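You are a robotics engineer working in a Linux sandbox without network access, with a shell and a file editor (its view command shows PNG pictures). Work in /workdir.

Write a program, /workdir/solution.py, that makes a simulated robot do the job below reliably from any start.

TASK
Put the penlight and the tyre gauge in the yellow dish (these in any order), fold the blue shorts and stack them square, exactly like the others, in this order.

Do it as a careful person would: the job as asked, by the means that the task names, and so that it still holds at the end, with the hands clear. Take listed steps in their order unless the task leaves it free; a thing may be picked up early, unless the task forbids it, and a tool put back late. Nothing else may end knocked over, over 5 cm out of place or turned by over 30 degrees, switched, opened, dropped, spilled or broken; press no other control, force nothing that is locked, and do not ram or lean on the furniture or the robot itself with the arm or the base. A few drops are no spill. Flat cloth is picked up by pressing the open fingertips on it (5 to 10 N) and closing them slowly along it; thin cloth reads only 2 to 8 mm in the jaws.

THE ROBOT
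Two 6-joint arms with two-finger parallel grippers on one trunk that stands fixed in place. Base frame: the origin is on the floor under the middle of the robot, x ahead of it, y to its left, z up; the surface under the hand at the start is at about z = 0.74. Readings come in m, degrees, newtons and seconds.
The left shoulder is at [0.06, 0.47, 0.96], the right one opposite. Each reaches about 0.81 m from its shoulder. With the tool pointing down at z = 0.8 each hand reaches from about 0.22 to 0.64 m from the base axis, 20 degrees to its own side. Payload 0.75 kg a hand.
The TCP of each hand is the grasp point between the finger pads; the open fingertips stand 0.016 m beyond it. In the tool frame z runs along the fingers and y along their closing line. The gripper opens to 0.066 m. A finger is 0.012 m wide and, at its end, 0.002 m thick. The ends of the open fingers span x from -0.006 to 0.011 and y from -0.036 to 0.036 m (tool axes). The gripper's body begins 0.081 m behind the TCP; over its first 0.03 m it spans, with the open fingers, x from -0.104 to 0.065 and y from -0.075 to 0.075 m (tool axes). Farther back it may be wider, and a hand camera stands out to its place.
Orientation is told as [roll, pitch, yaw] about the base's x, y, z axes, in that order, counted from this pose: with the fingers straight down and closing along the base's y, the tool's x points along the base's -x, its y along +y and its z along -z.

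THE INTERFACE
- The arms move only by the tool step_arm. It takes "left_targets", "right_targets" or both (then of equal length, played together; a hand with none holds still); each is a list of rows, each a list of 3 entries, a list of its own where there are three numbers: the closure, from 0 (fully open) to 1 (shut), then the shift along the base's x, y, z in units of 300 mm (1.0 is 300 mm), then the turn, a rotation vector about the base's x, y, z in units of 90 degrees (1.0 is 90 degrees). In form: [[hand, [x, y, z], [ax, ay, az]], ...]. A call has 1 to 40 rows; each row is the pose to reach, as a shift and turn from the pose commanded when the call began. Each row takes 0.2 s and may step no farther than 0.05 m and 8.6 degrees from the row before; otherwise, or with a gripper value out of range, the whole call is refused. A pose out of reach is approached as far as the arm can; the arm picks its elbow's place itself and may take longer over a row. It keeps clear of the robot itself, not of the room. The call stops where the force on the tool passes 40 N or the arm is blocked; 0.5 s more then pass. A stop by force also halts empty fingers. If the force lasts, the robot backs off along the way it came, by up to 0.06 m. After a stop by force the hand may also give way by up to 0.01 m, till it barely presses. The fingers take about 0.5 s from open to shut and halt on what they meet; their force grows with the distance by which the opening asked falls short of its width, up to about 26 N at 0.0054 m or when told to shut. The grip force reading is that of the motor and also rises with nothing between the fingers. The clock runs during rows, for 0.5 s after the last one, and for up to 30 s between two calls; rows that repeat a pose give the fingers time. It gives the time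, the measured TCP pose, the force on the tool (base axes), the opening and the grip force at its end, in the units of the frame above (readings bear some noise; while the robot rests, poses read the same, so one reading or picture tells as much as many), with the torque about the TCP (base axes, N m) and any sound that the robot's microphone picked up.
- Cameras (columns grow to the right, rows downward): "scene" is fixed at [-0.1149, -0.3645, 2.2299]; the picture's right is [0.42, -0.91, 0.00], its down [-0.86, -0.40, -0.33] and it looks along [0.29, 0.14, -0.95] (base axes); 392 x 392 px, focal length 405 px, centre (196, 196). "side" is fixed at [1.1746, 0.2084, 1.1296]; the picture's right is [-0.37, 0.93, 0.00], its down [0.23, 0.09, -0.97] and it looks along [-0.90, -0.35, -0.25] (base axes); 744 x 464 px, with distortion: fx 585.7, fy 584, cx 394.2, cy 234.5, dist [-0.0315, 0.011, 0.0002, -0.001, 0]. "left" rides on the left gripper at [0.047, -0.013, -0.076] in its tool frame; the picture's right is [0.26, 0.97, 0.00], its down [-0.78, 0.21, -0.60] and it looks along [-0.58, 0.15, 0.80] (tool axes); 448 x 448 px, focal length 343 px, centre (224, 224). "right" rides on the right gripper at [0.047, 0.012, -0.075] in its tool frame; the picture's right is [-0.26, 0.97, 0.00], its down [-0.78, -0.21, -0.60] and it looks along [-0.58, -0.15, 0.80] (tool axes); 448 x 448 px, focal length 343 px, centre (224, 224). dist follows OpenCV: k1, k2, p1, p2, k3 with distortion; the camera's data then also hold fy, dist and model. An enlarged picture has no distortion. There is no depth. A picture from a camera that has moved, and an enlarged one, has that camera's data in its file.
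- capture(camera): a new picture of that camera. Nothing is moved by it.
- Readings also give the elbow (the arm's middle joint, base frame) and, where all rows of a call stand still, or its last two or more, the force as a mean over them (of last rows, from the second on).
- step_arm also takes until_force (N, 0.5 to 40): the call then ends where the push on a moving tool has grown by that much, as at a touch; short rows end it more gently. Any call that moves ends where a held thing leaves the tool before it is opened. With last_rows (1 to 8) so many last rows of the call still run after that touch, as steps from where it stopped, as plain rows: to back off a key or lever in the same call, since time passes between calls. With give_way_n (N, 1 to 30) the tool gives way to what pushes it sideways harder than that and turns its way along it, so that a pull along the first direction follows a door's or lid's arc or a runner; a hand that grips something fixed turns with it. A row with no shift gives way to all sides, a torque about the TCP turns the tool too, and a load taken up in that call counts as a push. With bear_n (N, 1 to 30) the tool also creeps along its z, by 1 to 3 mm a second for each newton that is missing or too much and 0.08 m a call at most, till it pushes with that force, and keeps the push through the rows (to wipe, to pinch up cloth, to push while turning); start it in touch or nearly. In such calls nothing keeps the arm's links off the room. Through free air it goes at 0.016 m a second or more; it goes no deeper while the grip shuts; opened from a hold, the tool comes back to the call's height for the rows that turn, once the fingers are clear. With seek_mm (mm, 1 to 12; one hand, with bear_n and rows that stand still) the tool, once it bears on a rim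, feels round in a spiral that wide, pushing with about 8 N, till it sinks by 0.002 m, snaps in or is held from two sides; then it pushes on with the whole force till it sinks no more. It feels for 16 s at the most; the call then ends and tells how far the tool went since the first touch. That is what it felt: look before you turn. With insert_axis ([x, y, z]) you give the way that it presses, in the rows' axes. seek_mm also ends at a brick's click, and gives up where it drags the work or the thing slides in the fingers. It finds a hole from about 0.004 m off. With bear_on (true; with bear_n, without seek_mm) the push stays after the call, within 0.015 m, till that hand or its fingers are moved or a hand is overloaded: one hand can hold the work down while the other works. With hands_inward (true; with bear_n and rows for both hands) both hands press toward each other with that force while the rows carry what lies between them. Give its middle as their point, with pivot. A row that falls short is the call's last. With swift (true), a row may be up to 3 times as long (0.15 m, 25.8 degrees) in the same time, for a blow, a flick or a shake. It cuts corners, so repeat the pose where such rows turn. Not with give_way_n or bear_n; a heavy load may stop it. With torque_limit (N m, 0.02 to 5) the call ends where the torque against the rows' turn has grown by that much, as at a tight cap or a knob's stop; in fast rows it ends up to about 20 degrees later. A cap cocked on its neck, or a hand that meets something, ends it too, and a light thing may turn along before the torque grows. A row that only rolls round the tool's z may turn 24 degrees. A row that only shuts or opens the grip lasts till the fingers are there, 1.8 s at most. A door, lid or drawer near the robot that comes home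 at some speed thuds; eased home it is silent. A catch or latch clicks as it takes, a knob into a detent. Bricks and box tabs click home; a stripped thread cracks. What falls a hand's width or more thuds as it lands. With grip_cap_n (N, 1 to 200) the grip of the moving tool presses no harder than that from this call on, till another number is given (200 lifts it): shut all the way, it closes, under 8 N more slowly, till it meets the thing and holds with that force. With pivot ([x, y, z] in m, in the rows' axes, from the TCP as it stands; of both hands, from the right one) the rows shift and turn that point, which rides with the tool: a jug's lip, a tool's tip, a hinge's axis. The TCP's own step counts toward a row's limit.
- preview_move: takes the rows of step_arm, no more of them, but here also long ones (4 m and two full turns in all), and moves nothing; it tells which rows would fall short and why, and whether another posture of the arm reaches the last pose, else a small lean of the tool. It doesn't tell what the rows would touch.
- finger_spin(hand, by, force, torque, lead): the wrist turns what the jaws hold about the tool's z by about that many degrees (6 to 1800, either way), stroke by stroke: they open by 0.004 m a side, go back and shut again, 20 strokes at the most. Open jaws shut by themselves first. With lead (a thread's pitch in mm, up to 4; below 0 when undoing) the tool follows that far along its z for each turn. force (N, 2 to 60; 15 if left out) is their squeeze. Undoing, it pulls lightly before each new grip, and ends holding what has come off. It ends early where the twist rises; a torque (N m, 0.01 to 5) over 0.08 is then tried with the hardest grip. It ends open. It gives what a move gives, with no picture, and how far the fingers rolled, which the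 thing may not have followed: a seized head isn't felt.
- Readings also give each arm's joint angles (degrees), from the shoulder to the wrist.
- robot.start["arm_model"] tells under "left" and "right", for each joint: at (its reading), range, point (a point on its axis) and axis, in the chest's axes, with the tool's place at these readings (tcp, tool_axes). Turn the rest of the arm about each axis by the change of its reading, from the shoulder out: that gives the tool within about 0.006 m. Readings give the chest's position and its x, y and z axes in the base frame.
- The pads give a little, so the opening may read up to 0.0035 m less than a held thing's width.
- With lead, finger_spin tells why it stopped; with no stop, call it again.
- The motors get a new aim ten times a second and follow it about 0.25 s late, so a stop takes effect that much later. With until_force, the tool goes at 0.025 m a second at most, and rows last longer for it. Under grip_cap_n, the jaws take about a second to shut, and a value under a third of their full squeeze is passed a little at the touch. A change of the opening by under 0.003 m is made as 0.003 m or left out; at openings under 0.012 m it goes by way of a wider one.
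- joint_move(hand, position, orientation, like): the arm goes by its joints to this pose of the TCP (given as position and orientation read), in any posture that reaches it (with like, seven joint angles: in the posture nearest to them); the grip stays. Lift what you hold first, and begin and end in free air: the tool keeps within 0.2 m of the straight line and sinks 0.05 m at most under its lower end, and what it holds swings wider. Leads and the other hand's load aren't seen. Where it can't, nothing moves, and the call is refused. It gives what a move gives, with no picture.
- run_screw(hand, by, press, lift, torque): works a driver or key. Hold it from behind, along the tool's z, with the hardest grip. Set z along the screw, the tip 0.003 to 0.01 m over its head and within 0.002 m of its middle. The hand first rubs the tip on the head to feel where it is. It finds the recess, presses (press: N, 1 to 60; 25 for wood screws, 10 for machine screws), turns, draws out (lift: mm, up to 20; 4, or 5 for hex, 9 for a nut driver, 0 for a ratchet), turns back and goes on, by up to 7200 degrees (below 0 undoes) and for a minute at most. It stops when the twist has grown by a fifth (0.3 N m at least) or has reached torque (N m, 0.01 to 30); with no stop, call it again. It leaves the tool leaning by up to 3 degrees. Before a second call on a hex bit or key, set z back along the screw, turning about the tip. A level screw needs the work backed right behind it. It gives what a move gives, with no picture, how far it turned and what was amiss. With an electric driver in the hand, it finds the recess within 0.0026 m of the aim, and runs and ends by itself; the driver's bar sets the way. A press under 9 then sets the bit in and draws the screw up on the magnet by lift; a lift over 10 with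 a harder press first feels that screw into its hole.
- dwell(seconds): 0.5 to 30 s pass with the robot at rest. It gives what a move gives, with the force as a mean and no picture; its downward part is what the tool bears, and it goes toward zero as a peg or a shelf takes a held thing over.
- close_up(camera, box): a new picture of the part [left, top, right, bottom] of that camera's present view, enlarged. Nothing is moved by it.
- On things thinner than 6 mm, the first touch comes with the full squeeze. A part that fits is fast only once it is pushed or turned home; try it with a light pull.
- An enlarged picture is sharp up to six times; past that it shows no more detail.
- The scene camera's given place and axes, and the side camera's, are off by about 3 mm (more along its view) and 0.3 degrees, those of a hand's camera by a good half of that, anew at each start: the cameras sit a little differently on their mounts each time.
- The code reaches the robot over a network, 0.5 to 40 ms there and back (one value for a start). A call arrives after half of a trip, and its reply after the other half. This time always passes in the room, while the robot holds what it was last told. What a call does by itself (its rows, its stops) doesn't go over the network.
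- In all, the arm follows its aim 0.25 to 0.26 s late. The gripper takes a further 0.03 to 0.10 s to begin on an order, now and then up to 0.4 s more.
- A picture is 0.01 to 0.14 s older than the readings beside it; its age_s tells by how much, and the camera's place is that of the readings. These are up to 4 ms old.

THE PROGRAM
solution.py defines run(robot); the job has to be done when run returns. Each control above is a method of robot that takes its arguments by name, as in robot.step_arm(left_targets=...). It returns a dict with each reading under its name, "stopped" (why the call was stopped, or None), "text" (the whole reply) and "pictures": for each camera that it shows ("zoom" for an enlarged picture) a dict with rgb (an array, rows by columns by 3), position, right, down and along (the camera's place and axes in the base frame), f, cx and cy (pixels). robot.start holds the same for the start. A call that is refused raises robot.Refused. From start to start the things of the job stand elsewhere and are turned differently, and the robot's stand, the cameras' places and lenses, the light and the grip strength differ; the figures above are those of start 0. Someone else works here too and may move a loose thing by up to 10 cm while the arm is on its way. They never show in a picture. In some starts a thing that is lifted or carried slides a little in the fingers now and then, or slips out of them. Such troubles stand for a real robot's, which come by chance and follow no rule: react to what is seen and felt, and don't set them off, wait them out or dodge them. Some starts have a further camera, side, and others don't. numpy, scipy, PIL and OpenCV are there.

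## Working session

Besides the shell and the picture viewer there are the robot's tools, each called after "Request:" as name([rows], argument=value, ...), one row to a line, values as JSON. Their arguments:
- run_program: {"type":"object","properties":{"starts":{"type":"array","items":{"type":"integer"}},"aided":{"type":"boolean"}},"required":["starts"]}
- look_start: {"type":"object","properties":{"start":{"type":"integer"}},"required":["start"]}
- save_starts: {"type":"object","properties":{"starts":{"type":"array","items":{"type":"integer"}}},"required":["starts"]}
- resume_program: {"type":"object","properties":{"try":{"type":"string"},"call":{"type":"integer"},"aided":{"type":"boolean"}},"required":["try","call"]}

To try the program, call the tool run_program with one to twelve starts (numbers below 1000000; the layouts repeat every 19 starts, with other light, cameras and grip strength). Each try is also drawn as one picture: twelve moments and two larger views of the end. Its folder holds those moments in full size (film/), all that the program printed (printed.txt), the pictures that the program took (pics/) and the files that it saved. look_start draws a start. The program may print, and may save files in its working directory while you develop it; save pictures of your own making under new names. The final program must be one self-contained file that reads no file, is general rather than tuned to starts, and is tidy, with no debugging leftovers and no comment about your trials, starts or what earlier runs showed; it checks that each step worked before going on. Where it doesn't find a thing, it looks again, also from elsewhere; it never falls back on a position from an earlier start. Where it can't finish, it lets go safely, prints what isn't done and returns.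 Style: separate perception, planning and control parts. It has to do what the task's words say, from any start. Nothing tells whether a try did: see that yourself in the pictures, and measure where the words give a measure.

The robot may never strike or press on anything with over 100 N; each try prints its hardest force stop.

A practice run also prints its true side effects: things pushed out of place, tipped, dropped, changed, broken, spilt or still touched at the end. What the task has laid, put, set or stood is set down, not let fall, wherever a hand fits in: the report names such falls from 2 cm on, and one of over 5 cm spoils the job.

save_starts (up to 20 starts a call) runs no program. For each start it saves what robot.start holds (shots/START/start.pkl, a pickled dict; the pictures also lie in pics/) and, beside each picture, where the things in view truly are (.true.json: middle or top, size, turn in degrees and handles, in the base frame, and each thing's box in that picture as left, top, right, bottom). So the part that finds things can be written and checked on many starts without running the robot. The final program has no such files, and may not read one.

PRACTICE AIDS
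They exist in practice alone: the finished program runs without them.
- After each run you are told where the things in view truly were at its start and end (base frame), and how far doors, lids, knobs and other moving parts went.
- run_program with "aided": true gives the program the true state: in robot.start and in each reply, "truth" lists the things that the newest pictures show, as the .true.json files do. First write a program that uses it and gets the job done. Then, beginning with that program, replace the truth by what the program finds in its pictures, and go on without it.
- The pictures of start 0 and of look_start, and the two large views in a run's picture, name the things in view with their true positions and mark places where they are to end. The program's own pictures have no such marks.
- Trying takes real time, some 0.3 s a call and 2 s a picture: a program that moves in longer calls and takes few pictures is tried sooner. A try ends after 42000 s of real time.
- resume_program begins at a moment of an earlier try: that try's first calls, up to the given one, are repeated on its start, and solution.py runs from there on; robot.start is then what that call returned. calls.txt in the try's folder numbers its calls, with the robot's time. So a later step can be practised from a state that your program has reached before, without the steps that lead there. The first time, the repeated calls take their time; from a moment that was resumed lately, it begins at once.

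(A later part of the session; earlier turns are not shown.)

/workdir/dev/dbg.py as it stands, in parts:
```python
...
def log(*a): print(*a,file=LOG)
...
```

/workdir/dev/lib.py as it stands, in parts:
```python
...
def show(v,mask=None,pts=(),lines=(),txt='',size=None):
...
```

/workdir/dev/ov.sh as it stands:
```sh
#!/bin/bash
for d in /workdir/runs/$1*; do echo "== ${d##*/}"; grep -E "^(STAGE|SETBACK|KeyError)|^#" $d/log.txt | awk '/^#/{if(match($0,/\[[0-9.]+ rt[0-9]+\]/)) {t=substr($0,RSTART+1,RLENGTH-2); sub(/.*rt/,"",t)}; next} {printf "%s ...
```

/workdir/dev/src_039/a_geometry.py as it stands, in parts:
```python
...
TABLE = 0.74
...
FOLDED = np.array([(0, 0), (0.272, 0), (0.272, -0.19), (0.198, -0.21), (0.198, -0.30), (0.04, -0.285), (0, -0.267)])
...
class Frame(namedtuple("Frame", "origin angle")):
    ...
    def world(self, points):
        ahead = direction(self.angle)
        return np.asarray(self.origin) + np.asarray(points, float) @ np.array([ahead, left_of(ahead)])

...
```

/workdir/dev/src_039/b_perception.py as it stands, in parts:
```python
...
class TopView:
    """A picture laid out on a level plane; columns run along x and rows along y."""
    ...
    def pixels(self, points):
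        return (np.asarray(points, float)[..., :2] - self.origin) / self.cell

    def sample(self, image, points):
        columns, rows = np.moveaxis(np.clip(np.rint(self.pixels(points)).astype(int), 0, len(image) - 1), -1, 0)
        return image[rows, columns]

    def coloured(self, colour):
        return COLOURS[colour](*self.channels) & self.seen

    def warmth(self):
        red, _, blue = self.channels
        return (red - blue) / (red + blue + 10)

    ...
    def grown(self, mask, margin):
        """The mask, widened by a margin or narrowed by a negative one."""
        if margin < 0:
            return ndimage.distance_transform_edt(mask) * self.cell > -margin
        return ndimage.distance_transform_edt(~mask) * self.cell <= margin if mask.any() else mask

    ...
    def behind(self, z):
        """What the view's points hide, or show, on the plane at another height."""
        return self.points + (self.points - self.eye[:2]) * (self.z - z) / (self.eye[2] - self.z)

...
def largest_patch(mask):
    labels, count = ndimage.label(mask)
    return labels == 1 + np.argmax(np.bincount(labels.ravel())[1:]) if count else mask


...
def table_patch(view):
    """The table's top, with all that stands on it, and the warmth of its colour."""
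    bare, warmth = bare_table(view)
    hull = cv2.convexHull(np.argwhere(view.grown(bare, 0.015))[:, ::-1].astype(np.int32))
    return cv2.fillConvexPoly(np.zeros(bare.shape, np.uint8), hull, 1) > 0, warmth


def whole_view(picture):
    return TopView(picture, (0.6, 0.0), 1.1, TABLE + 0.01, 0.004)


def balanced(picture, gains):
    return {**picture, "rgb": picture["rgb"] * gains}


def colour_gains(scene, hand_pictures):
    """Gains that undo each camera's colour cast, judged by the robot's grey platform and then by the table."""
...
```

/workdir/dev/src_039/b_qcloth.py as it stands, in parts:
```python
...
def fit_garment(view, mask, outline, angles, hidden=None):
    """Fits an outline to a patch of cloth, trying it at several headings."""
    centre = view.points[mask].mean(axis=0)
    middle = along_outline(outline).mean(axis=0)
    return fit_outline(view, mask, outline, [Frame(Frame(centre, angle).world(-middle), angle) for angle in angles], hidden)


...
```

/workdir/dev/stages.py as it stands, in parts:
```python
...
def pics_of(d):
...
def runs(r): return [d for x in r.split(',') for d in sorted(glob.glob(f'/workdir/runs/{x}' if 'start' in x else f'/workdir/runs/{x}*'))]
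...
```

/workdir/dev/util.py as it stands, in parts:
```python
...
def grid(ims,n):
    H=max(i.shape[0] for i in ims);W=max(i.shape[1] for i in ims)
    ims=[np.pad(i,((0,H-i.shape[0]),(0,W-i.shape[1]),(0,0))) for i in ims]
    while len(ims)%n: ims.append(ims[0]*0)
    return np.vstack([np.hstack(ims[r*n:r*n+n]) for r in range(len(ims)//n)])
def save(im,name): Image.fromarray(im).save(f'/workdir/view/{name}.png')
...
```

```bash
cd /workdir; cat dev/t_pk2.py dev/t_fp.py dev/stages.py; ls runs | tail -15; dev/ov.sh 039 | cut -c1-220
```

```text
import glob,re,sys,numpy as np
NEAR={**{i:.185 for i in (1,3,5,6,9,11,18)},**{i:.235 for i in (0,12,14,16,17)},**{i:.285 for i in (4,7,10,15)},**{i:.335 for i in (2,8,13)}}
R=[]
for d in sorted(glob.glob('/workdir/runs/03[2-9]*')+glob.glob('/workdir/runs/04*')):
    if len(sys.argv)>1 and sys.argv[1] not in d: continue
    try: L=open(d+'/log.txt').read().split('\n')
    except: continue
    s=int(d.split('start')[1]); st=cf=sp=lay=hov=None
    for i,l in enumerate(L):
        if 'measure_strip' in l: st=l.split()[-1].strip(')')
        if '= cross_fold' in l: cf=l.split()[-1].strip(')')
        if '= span 0.26 ' in l: sp=l.split()[-1]
        if 'hover<take_cross' in l: hov=re.findall(r' y(-?\d+) t(-?\d+)',l)
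        if 'lay<fold_across' in l: lay=re.findall(r' o([\d.]+) g\d+ y(-?\d+)',l)
        if 'measure_pack' in l and hov and lay:
            m=re.search(r'(-?[\d.]+)\) ([\d.]+)x([\d.]+)\), ([\d.]+)',l); a,ln,w,mf=map(float,m.groups())
            ok=mf<=0.0121 and .256<ln<.3 and .292<w<.335
            R.append((int(hov[1][1]),int(hov[0][1]),NEAR[s%19],d[-12:].replace('_start',':'),'strip',st,'slant',cf,'span',sp,'L',*lay[0],'R',*lay[1],'|',a,ln,w,mf,'ok' if ok else 'BAD')); hov=None
for r in sorted(R): print(*r)
src=open('/workdir/dev/stages.py').read().split("if __name__")[0]; exec(src)
ims=[]; S=int(sys.argv[2])
for r in sys.argv[1].split(','):
  for d in runs(r):
    seen=False
    for q in pics_of(d):
        if q['cam']!='zoom': continue
        if q['stage']=='halved' and 'measure_strip' in q['next']: st=q
        if q['stage']=='packed' and 'measure_pack' in q['next']:
            for qq,h in ((st,0.28),(q,0.2)):
                p=pic(qq['file']); c=zoom_view(p).centre+((0,0) if qq is st else (0,-0.02)); v=TopView(p,c,h,TABLE+0.01,0.001); im=show(v,size=S,txt=f"{d[-3:]} #{qq['n']}")
                m=re.search(r'cloth (\[\[.*\]\]) neck (\[[^\]]*\])',qq['line']); C=np.array(eval(m[1])); n=len(v.rgb); k=S/n
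                for c,name in zip(C,'ABCD'):
                    pp=tuple(int(round(k*(n-0.5-u))) for u in v.pixels(c)[::-1]); cv2.putText(im,name,(pp[0]-4,pp[1]+4),0,0.45,(255,255,0),1)
                ims.append(im)
save(grid(ims,6),'a')
# stages.py RUN size stage... : top views of the scene zooms that belong to given stages, one row per start
exec(open('/workdir/dev/lib.py').read())
def pics_of(d):
    "(call number, camera, file) for each picture that the program took"
    L=open(d+'/log.txt').read().split('\n'); fs=[f for f in sorted(glob.glob(d+'/pics/*.png'),key=lambda f:int(os.path.basename(f).split('_')[0])) if not os.path.basename(f).startswith('000')]
    out=[]; stage='start'; last=''
    for i,l in enumerate(L):
        if l.startswith('STAGE'): stage=l.split()[1]
        m=re.match(r'#(\d+) (capture|close_up) (\w+)',l)
        if m: out.append(dict(n=int(m[1]),cam='zoom' if m[2]=='close_up' else m[3],stage=stage,file=fs[len(out)],after=last,next=L[i+1],line=l))
        m=re.match(r'#\d+ \[[^\]]*\] (\S+)',l)
        if m: last=m[1]
    return out
def runs(r): return [d for x in r.split(',') for d in sorted(glob.glob(f'/workdir/runs/{x}' if 'start' in x else f'/workdir/runs/{x}*'))]
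def zoom_view(p,half=None,z=TABLE+0.005,cell=0.002):
    c=p['position']+(lambda d:d*(z-p['position'][2])/d[2])(p['along']+(p['rgb'].shape[1]/2-p['cx'])/p['f']*p['right']+(p['rgb'].shape[0]/2-p['cy'])/p['f']*p['down'])
    return TopView(p,c[:2],half or 0.33,z,cell)
if __name__=='__main__':
    S=int(sys.argv[2]); ncol=int(sys.argv[3]); ims=[]
    for d in runs(sys.argv[1]):
        P=pics_of(d); row=[]
        for spec in sys.argv[4:]:
            st,cam,k=spec.split(':'); sel=[q for q in P if q['stage']==st and q['cam']==cam]
            try: q=sel[int(k)]
            except IndexError: row.append(np.zeros((S,S,3),np.uint8)); continue
            p=pic(q['file']); t=f"{d.split('start')[1]} {st} #{q['n']}"
            if cam=='zoom': row.append(show(zoom_view(p),txt=t,size=S))
            else:
                i=cv2.resize(p['rgb'],(S,S),interpolation=cv2.INTER_AREA); i=np.clip(i*(245/max(np.percentile(i,98),120)),0,255).astype(np.uint8); cv2.putText(i,t,(2,12),0,0.42,(255,0,0),1); row.append(i)
        if any(r.any() for r in row): ims+=row
    save(grid(ims,ncol),'a')
038_start260
038_start263
038_start265
039_start266
039_start268
039_start270
039_start273
039_start274
039_start279
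039_start280
039_start281
039_start284
039_start287
039_start293
039_start298
== 039_start266
room(185) corner(436) tail(538) trail(934) trail(1310) drawin(1486) ends(1669) endedFalse(1669) retake(1669) retaken(1765) tail(1765) trail(2649) drawin(2934) ends(3189) endedFalse(3189) retake(3189) retaken(3286) tail(3
== 039_start268
room(163) corner(316) tail(610) trail(1108) trail(1521) drawin(1695) ends(1873) endedTrue(2318) hung(2318) lay(2318) flat(2553) line(3318) halved(3703) packed(4316) fetched(5282) stacked(5702) back(5710) stacked(6054) sq
== 039_start270
room(145) corner(290) tail(454) trail(829) trail(1225) drawin(1409) ends(1613) endedTrue(1955) hung(1955) lay(1955) flat(2192) line(4153) halved(4378) packed(4900) !!shorts_are_not_folded_neatly(4958) corner(4958) retake
== 039_start273
room(154) corner(405) tail(525) trail(1009) tail(1181) trail(1574) drawin(1739) ends(1926) endedTrue(2323) hung(2323) lay(2323) flat(2548) line(3283) halved(3635) packed(4294) fetched(4825) stacked(5256) back(5263) stack
== 039_start274
room(249) corner(359) tail(465) trail(923) trail(1341) drawin(1550) ends(1743) endedTrue(2105) hung(2105) lay(2105) flat(2345) line(4424) halved(4619) !!shorts_are_not_halved_neatly(4621) corner(4621) retake(4621) retake
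== 039_start279
room(145) corner(286) tail(468) trail(834) trail(1241) drawin(1409) ends(1596) endedTrue(1921) hung(1921) lay(1921) flat(2127) line(4707) halved(4854) packed(5230) !!shorts_are_not_folded_neatly(5286) corner(5286) retake
== 039_start280
room(282) corner(523) tail(614) trail(906) trail(1254) drawin(1416) ends(1616) endedTrue(1866) hung(1866) lay(1866) flat(2085) line(2858) halved(3177) packed(4156) !!shorts_are_not_folded_neatly(4249) corner(4249) retake
== 039_start281
room(146) corner(325) tail(489) trail(882) trail(1236) drawin(1427) ends(1623) endedTrue(1916) hung(1916) lay(1916) flat(2128) line(3099) halved(3450) packed(4181) !!shorts_are_not_folded_neatly(4275) corner(4275) retake
== 039_start284
room(142) corner(475) tail(580) trail(879) trail(1335) drawin(1506) ends(1698) endedTrue(2014) hung(2014) lay(2014) flat(2235) line(3395) halved(3728) packed(4469) fetched(5028) stacked(5422) square(5434) push(5434) push
== 039_start287
room(152) corner(356) tail(502) trail(879) trail(1310) drawin(1479) ends(1669) endedTrue(1906) hung(1906) lay(1906) flat(2124) line(3345) halved(3720) packed(4315) !!shorts_are_not_folded_neatly(4452) corner(4452) retake
== 039_start293
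room(220) corner(335) tail(464) trail(840) trail(1263) drawin(1500) ends(1674) endedTrue(2029) hung(2029) lay(2029) flat(2293) line(4590) halved(4718) !!shorts_are_not_halved_neatly(4723) corner(4723) retake(4723) retake
== 039_start298
room(145) corner(321) tail(477) trail(864) trail(1302) drawin(1474) ends(1663) endedTrue(1985) hung(1985) lay(1985) flat(2227) line(4316) halved(4640) !!shorts_are_not_halved_neatly(4646) corner(4646) retake(4646) retake
```

```bash
cd /workdir; cat dev/lib.py; python3 dev/t_pk2.py 039; grep -n "measure_pack" -B3 -A1 runs/039_start270/log.txt | cut -c1-400 | head -30; head -30 runs/039_start270/log.txt | cut -c1-250
```

```text
import sys,glob,os,json,re; sys.path.insert(0,'/workdir/dev')
from util import load,truth,grid,save,pic
for _f in ['a_geometry','a_plans']+sorted(os.path.basename(x)[:-3] for x in glob.glob('/workdir/src/b_*.py')): exec(open(f'/workdir/src/{_f}.py').read())
np.set_printoptions(precision=3,suppress=True,linewidth=200)
def show(v,mask=None,pts=(),lines=(),txt='',size=None):
    "top view drawn with +x up, +y left"
    im=np.clip(v.rgb*(240/max(np.percentile(v.rgb,98),100)),0,255).astype(np.uint8)*v.seen[...,None].astype(np.uint8)
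    if mask is not None: im[mask^ndimage.binary_erosion(mask)]=(255,255,0)
    im=np.ascontiguousarray(im.transpose(1,0,2)[::-1,::-1]); n=len(im); k=(size or n)/n
    if size: im=cv2.resize(im,(size,size),interpolation=cv2.INTER_AREA if k<1 else cv2.INTER_LINEAR)
    px=lambda p:tuple(int(round(k*(n-0.5-c))) for c in v.pixels(p)[::-1])
    C=[(255,0,0),(0,255,0),(255,0,255),(0,255,255),(255,128,0),(255,255,255)]
    for j,p in enumerate(pts):
        if p is not None:
            for q in np.atleast_2d(p): cv2.circle(im,px(q),3,C[j%6],1)
    for j,l in enumerate(lines): cv2.polylines(im,[np.array([px(p) for p in l])],True,C[j%6],1)
    cv2.putText(im,txt,(2,12),0,0.42,(255,0,0),1); return im
4 9 0.235 039:280 strip 0.005 slant 0.021 span 0.219 L 0.0045 -87 R 0.0072 -86 | 4.5 0.278 0.32 0.009 ok
8 25 0.235 039:280 strip 0.008 slant 0.090 span 0.189 L 0.006 -90 R 0.0077 -90 | 9.0 0.296 0.285 0.006 BAD
12 20 0.285 039:281 strip 0.003 slant 0.074 span 0.201 L 0.0056 -88 R 0.0063 -87 | 10.0 0.279 0.326 0.015 BAD
16 16 0.235 039:266 strip 0.003 slant 0.079 span 0.224 L 0.0046 -88 R 0.0055 -87 | 6.5 0.27 0.304 0.006 ok
16 20 0.185 039:284 strip 0.004 slant 0.015 span 0.2 L 0.0077 -88 R 0.0077 -89 | 10.5 0.271 0.31 0.011 ok
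17 27 0.285 039:270 strip 0.003 slant 0.085 span 0.182 L 0.006 -88 R 0.0062 -88 | 2.0 0.26 0.304 0.018 BAD
20 36 0.285 039:270 strip 0.005 slant 0.090 span 0.183 L 0.0062 -88 R 0.006 -88 | 9.0 0.256 0.305 0.019 BAD
20 36 0.335 039:279 strip 0.006 slant 0.090 span 0.205 L 0.0073 -88 R 0.0063 -88 | 0.0 0.266 0.324 0.013 BAD
20 38 0.285 039:273 strip 0.004 slant 0.090 span 0.197 L 0.0067 -88 R 0.0063 -87 | 5.5 0.264 0.294 0.004 ok
21 16 0.285 039:281 strip 0.007 slant 0.000 span 0.228 L 0.0052 -87 R 0.0052 -86 | 3.0 0.273 0.331 0.011 ok
23 47 0.335 039:293 strip 0.005 slant 0.090 span 0.176 L 0.006 -88 R 0.0067 -88 | 5.0 0.258 0.29 0.011 BAD
24 44 0.335 039:268 strip 0.003 slant 0.050 span 0.211 L 0.007 -90 R 0.0066 -86 | 8.0 0.278 0.3 0.009 ok
24 46 0.335 039:298 strip 0.008 slant 0.090 span 0.185 L 0.0068 -88 R 0.0063 -88 | 11.5 0.268 0.283 0.018 BAD
24 48 0.335 039:287 strip 0.004 slant 0.090 span 0.193 L 0.0077 -90 R 0.0075 -87 | 12.0 0.287 0.289 0.009 BAD
28 47 0.335 039:274 strip 0.006 slant 0.074 span 0.187 L 0.0067 -90 R 0.0085 -89 | 0.5 0.261 0.282 0.015 BAD
28 48 0.335 039:279 strip 0.006 slant 0.090 span 0.2 L 0.0059 -88 R 0.0073 -88 | 4.0 0.26 0.317 0.013 BAD
32 47 0.335 039:274 strip 0.006 slant 0.090 span 0.186 L 0.007 -89 R 0.0077 -89 | 12.0 0.262 0.27 0.016 BAD
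32 47 0.335 039:293 strip 0.005 slant 0.090 span 0.185 L 0.006 -89 R 0.0067 -89 | 4.5 0.27 0.293 0.008 ok
408-STAGE packed
409-#329 [449.2 rt4958] park<look_at_shorts | r [ 0.11  -0.734  1.003] e[ 0 -4  3] F[ 1 -4  0] o0.0449 g0 y-45 t2
410-#330 close_up scene cloth [[0.502, 0.091, 0.746], [0.474, 0.109, 0.741], [0.536, 0.198, 0.764], [0.543, 0.243, 0.748]] neck [0.508, 0.372, 0.759] open 0.28 top 0.784
411:   = measure_pack (Box(F([0.419 0.22 ] 9.0) 0.256x0.305), 0.019)
412-SETBACK the shorts are not folded neatly
--
1212-STAGE packed
1213-#974 [1495.3 rt11075] park<look_at_shorts | r [ 0.106 -0.737  1.008] e[-4 -7  8] F[ 0 -4  0] o0.0451 g0 y-45 t0
1214-#975 close_up scene cloth [[0.464, 0.083, 0.742], [0.468, 0.105, 0.751], [0.55, 0.227, 0.747], [0.549, 0.186, 0.763]] neck [0.535, 0.366, 0.76] open 0.28 top 0.787
1215:   = measure_pack (Box(F([0.417 0.214] 2.0) 0.260x0.304), 0.018)
1216-SETBACK the shorts are not folded neatly
#1 [5.6 rt4] park<__init__ | l [0.111 0.732 0.999] e[ 1  2 -1] F[0 3 1] o0.066 g0 y45 t1 | r [ 0.109 -0.733  1.005] e[-1 -3  5] F[ 2 -4  1] o0.066 g0 y-45 t2
#2 capture scene cloth [[0.587, 0.41, 0.745], [0.714, 0.441, 0.745], [0.694, 0.544, 0.75], [0.544, 0.543, 0.746]] neck [0.661, 0.489, 0.745] open 0.18 top 0.859
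#3 capture scene
#4 capture scene
#5 close_up scene
   = find_tray Box(F([0.607 0.464] 10.3) 0.299x0.230)
#6 capture scene
#7 close_up scene
   = pile F([ 0.6   -0.283] -14.1)
#8 close_up scene
   = find_thing penlight Box(F([0.357 0.504] -63.4) 0.069x0.027)
#9 close_up scene
   = find_thing dish Box(F([ 0.369 -0.426] -90.0) 0.150x0.100)
#10 close_up scene
   = find_thing tyre gauge Box(F([0.523 0.223] -26.6) 0.068x0.029)
#11 [9.8 rt12] hover<pick_up | l [0.349 0.526 0.82 ] e[ 3 -1  4] F[1 0 1] o0.0516 g0 y-63 t1
#12 capture left
   = find_thing penlight Box(F([0.359 0.517] -64.4) 0.064x0.025)
#13 [10.7 rt13] lower<pick_up | l [0.353 0.517 0.789] e[-3  0  2] F[-3  0  2] o0.0516 g0 y-64 t1
#14 [11.4 rt14] lower<pick_up | l [0.359 0.517 0.791] e[-3  0  2] F[-3  0  0] o0.0516 g0 y-64 t1
#15 [12.5 rt15] lower<pick_up | l [0.361 0.517 0.763] e[0 0 4] F[ 1 -1  0] o0.0516 g0 y-63 t1
#16 [13.2 rt16] lower<pick_up | l [0.36  0.517 0.758] e[1 0 5] F[1 0 2] o0.0516 g0 y-63 t1
#17 [14.7 rt17] shut<pick_up | l [0.36  0.516 0.756] e[ 1 -1  3] F[0 0 3] o0.0233 g26 y-64 t1
#18 [15.8 rt19] pick_up<put_in_dish | l [0.351 0.515 0.794] e[-8 -2 -9] F[-1  1 -3] o0.0233 g26 y-64 t2
#19 [19.6 rt23] set_down<put_in_dish | l [ 0.372 -0.015  0.798] e[-3  4 -3] F[-4  6  0] o0.023 g25 y-90 t4
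#20 [20.3 rt25] lower<set_down | l [ 0.375 -0.02   0.794] e[-3  3 -3] F[-4  6  0] o0.023 g26 y-90 t4
#21 [21.4 rt27] lower<set_down | l [ 0.376 -0.021  0.768] e[-2  2  1] F[ 1 -1  1] o0.023 g25 y-90 t4
#22 [22.1 rt28] lower<set_down | l [ 0.375 -0.019  0.762] e[-2  2  1] F[ 0 -2  0] o0.023 g26 y-90 t4
#23 [22.8 rt29] lower<set_down | l [ 0.374 -0.017  0.754] e[-4  4 -3] F[-4  4  1] o0.023 g26 y-90 t4
#24 [23.8 rt30] let_go<set_down | l [ 0.373 -0.018  0.754] e[-5  3 -3] F[-4  5  8] o0.0473 g0 y-90 t4
```

```bash
cd /workdir; cat dev/util.py | head -60; cat dev/t_247.py; grep -l "colour_gains" dev/*.py | head
```

```text
import pickle,json,numpy as np,cv2
from PIL import Image
def load(i): return pickle.load(open(f'/workdir/shots/{i}/start.pkl','rb'))
def truth(i,cam='scene'):
    return {t['name']:t for t in json.load(open(f'/workdir/shots/{i}/pics/000_{cam}.true.json'))['things']}
def project(p,P):
    d=np.asarray(P,float)-np.asarray(p['position'])
    z=d@np.asarray(p['along']); x=d@np.asarray(p['right'])/z; y=d@np.asarray(p['down'])/z
    if p.get('dist') is not None:
        k1,k2,p1,p2,k3=p['dist']; r=x*x+y*y; k=1+k1*r+k2*r*r+k3*r**3
        x,y=x*k+2*p1*x*y+p2*(r+2*x*x),y*k+p1*(r+2*y*y)+2*p2*x*y
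    return np.stack([p['cx']+p['f']*x,p['cy']+p.get('fy',p['f'])*y],-1)
def ortho(p,x0=0.1,x1=1.1,y0=-1.0,y1=0.8,res=0.004,z=0.74):
    xs=np.arange(x1,x0,-res);ys=np.arange(y1,y0,-res)
    X,Y=np.meshgrid(xs,ys,indexing='ij')
    uv=project(p,np.stack([X,Y,np.full_like(X,z)],-1)).astype(np.float32)-0.5
    return cv2.remap(p['rgb'],uv[...,0],uv[...,1],cv2.INTER_CUBIC)
def grid(ims,n):
    H=max(i.shape[0] for i in ims);W=max(i.shape[1] for i in ims)
    ims=[np.pad(i,((0,H-i.shape[0]),(0,W-i.shape[1]),(0,0))) for i in ims]
    while len(ims)%n: ims.append(ims[0]*0)
    return np.vstack([np.hstack(ims[r*n:r*n+n]) for r in range(len(ims)//n)])
def save(im,name): Image.fromarray(im).save(f'/workdir/view/{name}.png')
def pic(path):
    p=json.load(open(path[:-4]+'.json')); p={k:(np.array(v) if isinstance(v,list) else v) for k,v in p.items()}
    p['rgb']=np.array(Image.open(path).convert('RGB')); return p
def back(p,uv,z):
    uv=np.asarray(uv,float); d=p['along']+((uv[...,0:1]-p['cx'])/p['f'])*p['right']+((uv[...,1:2]-p['cy'])/p['f'])*p['down']
    return p['position']+d*((z-p['position'][2])/d[...,2:3])
src=open('/workdir/dev/stages.py').read().split("if __name__")[0]; exec(src)
S=int(sys.argv[2]); ims=[]
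for d in runs(sys.argv[1]):
    for q in pics_of(d):
        if q['cam']!='zoom' or not ('trails_broadly' in q['next'] or 'waistband_ends' in q['next']): continue
        v=TopView(pic(q['file']),(0.5,0.02),0.36,TABLE+0.01,0.0015); im=show(v,txt=f"{d[-3:]}#{q['n']} {q['next'][5:32]}",size=S); n=len(v.rgb)
        m=re.search(r'cloth (\[\[.*\]\]) neck (\[[^\]]*\])',q['line'])
        for p,name in zip(np.array(eval(m[1])),'ABCD'):
            pp=tuple(int(round(S/n*(n-0.5-u))) for u in v.pixels(p)[::-1]); cv2.putText(im,name,(min(max(pp[0]-4,0),S-10),min(max(pp[1]+4,22),S-2)),0,0.4,(255,255,0),1)
        ims.append(im)
save(grid(ims,4),'a')
dev/t_hs2.py
dev/t_wb3.py
```

```bash
cd /workdir; cat dev/t_hs2.py; cat > dev/t_pf.py <<'E'
# t_pf.py RUNS size : pack fits with mask, hidden part and outline
src=open('/workdir/dev/stages.py').read().split("if __name__")[0]; exec(src)
S=int(sys.argv[2]); ims=[]
for d in runs(sys.argv[1]):
    P=pics_of(d)
    if not any('measure_pack' in q['next'] for q in P): continue
    scene=pic(P[0]['file']); g=colour_gains(scene,{})['scene']; survey=whole_view(balanced(pic(P[1]['file']),g)); top,warm=table_patch(survey)
    on=lambda v:survey.sample(top,v.behind(survey.z))
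    for q in P:
        if 'measure_pack' not in q['next']: continue
        m=re.search(r'F\(\[ *(\S+) +(\S+) *\] (-?[\d.]+)\) ([\d.]+)x([\d.]+)\), ([\d.]+)',q['next']); x,y,a,ln,w,mf=map(float,m.groups())
        v=TopView(balanced(pic(q['file']),g),(x,y),0.2,TABLE+0.015,0.0015)
        cloth=largest_patch(v.coloured('blue')&v.grown(on(v),0.01))
        arm=(v.warmth()<0.4*warm)&~v.coloured('blue')&on(v); hid=v.grown(v.grown(arm,-0.004),0.006)
        f,mis=fit_garment(v,cloth,FOLDED,(a,),hid)
        v.rgb[hid^ndimage.binary_erosion(hid)]=(0,255,255)
        im=show(v,cloth,lines=[f.world(FOLDED)],txt=f"{d[-3:]}#{q['n']} {ln}x{w} {mf} {mis:.3f}",size=S); n=len(v.rgb)
        m=re.search(r'cloth (\[\[.*\]\]) neck (\[[^\]]*\])',q['line'])
        for p,name in zip(list(np.array(eval(m[1])))+[np.array(eval(m[2]))],'ABCDN'):
            pp=tuple(int(round(S/n*(n-0.5-u))) for u in v.pixels(p)[::-1]); cv2.putText(im,name,(pp[0]-4,pp[1]+4),0,0.45,(255,255,255),1)
        ims.append(im)
save(grid(ims,int(sys.argv[3])),'a')
E
python3 dev/t_pf.py 039 330 5
```

```text
# t_hs2.py RUNS size : new hem perception on old sequences
src=open('/workdir/dev/stages.py').read().split("if __name__")[0]; exec(src)
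S=int(sys.argv[2]); only=sys.argv[3:] ; out=[]; W=10
for d in runs(sys.argv[1]):
    if only and d[-3:] not in only: continue
    rows=[]; P=pics_of(d)
    G=colour_gains(pic(P[0]['file']),{h:pic(d+f'/pics/000_{h}.png') for h in HANDS})
    for q in P:
        if q['stage']!='flat' or 'inner_hem' not in q['next']: continue
        if q['cam']=='zoom': rows.append([q]); continue
        rows[-1].append(q)
    for r in rows:
        c0=np.array(eval(r[0]['next'].split('corners')[1].strip()))
        v=TopView(balanced(pic(r[0]['file']),G['scene']),(0.48,0.085),0.33,TABLE+0.005,0.002)
        cl=largest_patch(v.coloured('blue')&(v.points[...,1]>-0.24))
        c=inner_hem_corners(v,cl,Frame(np.array([c0[:,0].mean(),0.085]),180.0))
        v=TopView(v.picture,c.mean(0)+(0.015,0),0.085,TABLE+0.005,0.001)
        out.append(show(v,size=S,pts=[c,c0],txt=f"{d[-3:]}#{r[0]['n']} SCENE"))
        for k,q in enumerate(r[1:]):
            p=balanced(pic(q['file']),G['right'])
            R=np.array([p['right'],p['down'],p['along']]).T@np.array([[-0.26,0.97,0],[-0.78,-0.21,-0.6],[-0.58,-0.15,0.8]])
            cov=gripper_silhouette(p,p['position']-R@(0.047,0.012,-0.075),R,0.066,False)
            v=TopView(p,c.mean(0),0.12,TABLE+0.005,0.001,cov); e=c
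            c=refind_hem_corners(v,c,0.04 if k else 0.06)
            v=TopView(p,c.mean(0)+(0.015,0),0.085,TABLE+0.005,0.001,cov)
            out.append(show(v,size=S,pts=[c,e],txt=f"{d[-3:]}#{q['n']}"))
save(grid(out,W),'a')
```

View /workdir/view/a.png

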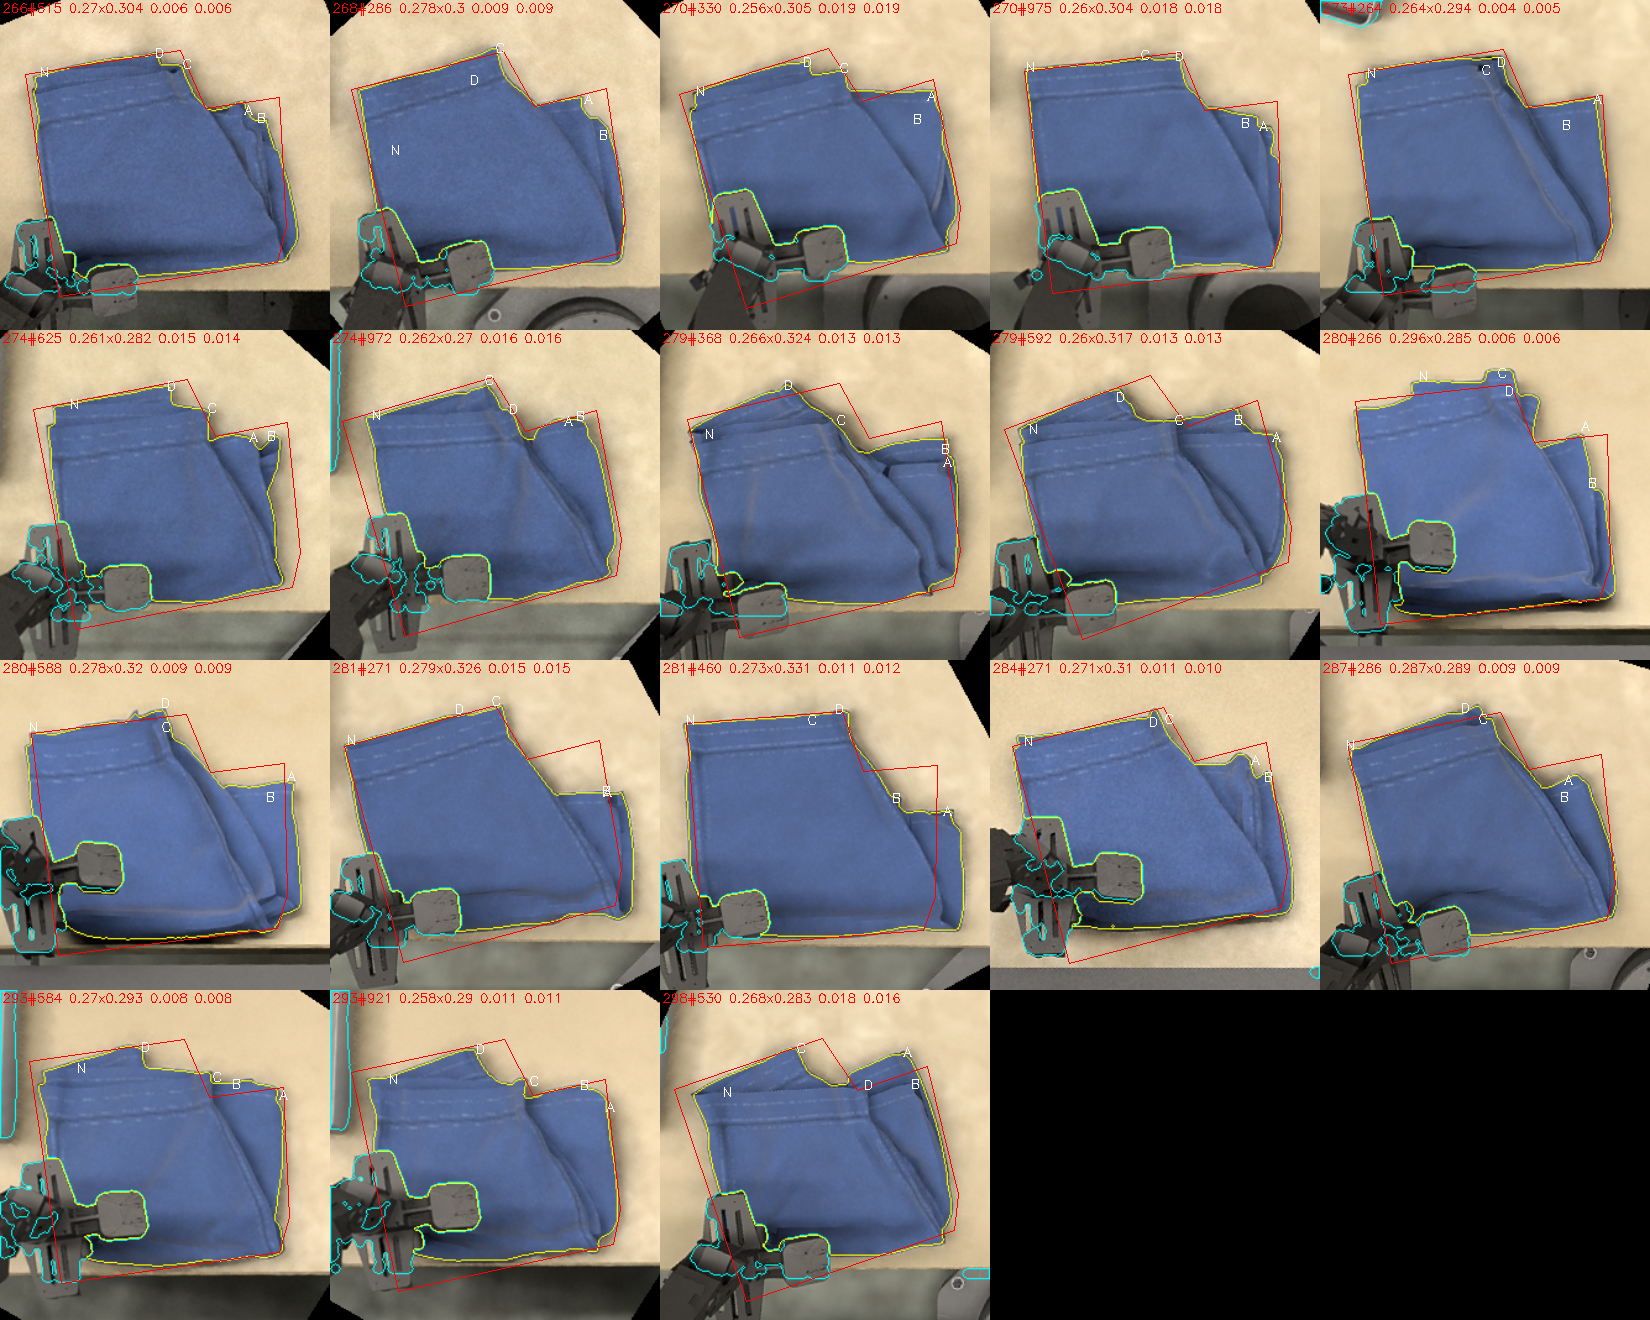

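```bash
cd /workdir; python3 dev/t_fp.py 039_start274,039_start279,039_start293,039_start298,039_start287,039_start268 330
```

```text
(no output)
```

View /workdir/view/a.png

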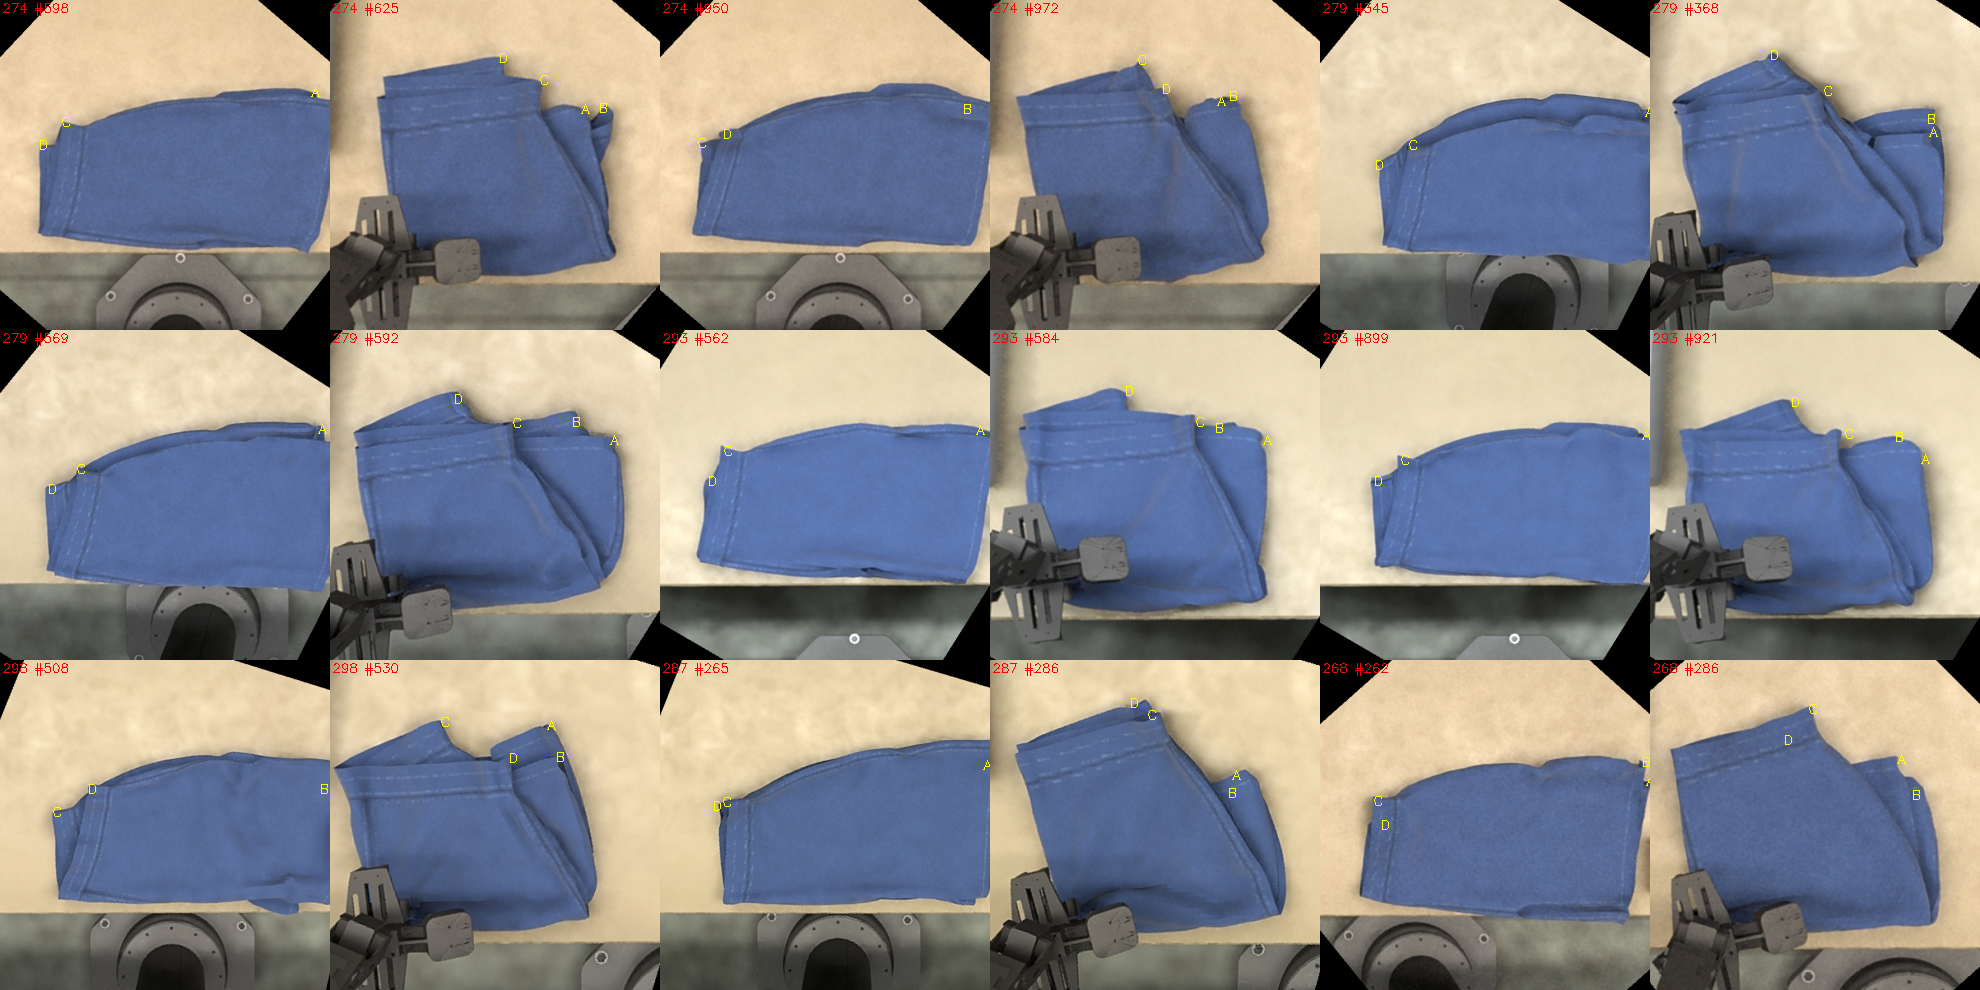

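```bash
cd /workdir; cat > dev/t_sk.py <<'E'
import glob,re,sys,numpy as np
np.set_printoptions(precision=3,suppress=True,linewidth=220)
NEAR={**{i:.185 for i in (1,3,5,6,9,11,18)},**{i:.235 for i in (0,12,14,16,17)},**{i:.285 for i in (4,7,10,15)},**{i:.335 for i in (2,8,13)}}
R=[]
for d in sorted(glob.glob('/workdir/runs/03[6-9]*')+glob.glob('/workdir/runs/04*')):
    try: L=open(d+'/log.txt').read().split('\n')
    except: continue
    s=int(d.split('start')[1]); nw=nh=ng=0
    for i,l in enumerate(L):
        if l.startswith('STAGE flat'): nw=nh=ng=0; flat=None
        if 'inner_hem' in l and 'close_up' in L[i-1]:
            m=re.search(r'cloth (\[\[.*\]\]) neck (\[[^\]]*\])',L[i-1]); 
            if m: flat=np.array(eval(m[1])+[eval(m[2])])
        if 'shut<take_waist_middle' in l: nw+=1; wl=l
        if 'shut<take_hems' in l: nh+=1; hl=l
        if 'set_closure' in l or ('close_gap<' in l): ng+=1
        if 'measure_strip' in l:
            m=re.search(r'cloth (\[\[.*\]\]) neck (\[[^\]]*\])',L[i-1]); P=np.array(eval(m[1])+[eval(m[2])])
            lw=2+np.argmax(flat[2:4,1]); rw=5-lw; lh=np.argmax(flat[:2,1]); rh=1-lh
            g=lambda l:(np.array(re.search(r' [lr] \[([^\]]*)\]',l)[1].split(),float),*re.search(r' o([\d.]+) g\d+ y(-?\d+) t(\d+)',l).groups())
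            w,h=g(wl),g(hl)
            mm=lambda v:np.rint(v*1000).astype(int)
            R.append((NEAR[s%19],d[-12:].replace('_start',':')+L[i-1].split()[0],'mis',l.split()[-1][:-1],'waistL-R',str(mm(P[lw]-P[rw])),'hemL-R',str(mm(P[lh]-P[rh])),'| flatW',str(mm(flat[lw]-flat[rw])[:2]),'pinch-neck',str(mm(w[0]-flat[4])[:2]),*w[1:],'n',nw,'| hem',*h[1:],'n',nh,'gaps',ng))
for r in sorted(R): print(*r)
E
python3 dev/t_sk.py
```

```text
Traceback (most recent call last):
  File "/workdir/dev/t_sk.py", line 21, in <module>
    w,h=g(wl),g(hl)
          ^^
NameError: name 'wl' is not defined. Did you mean: 'l'?
```

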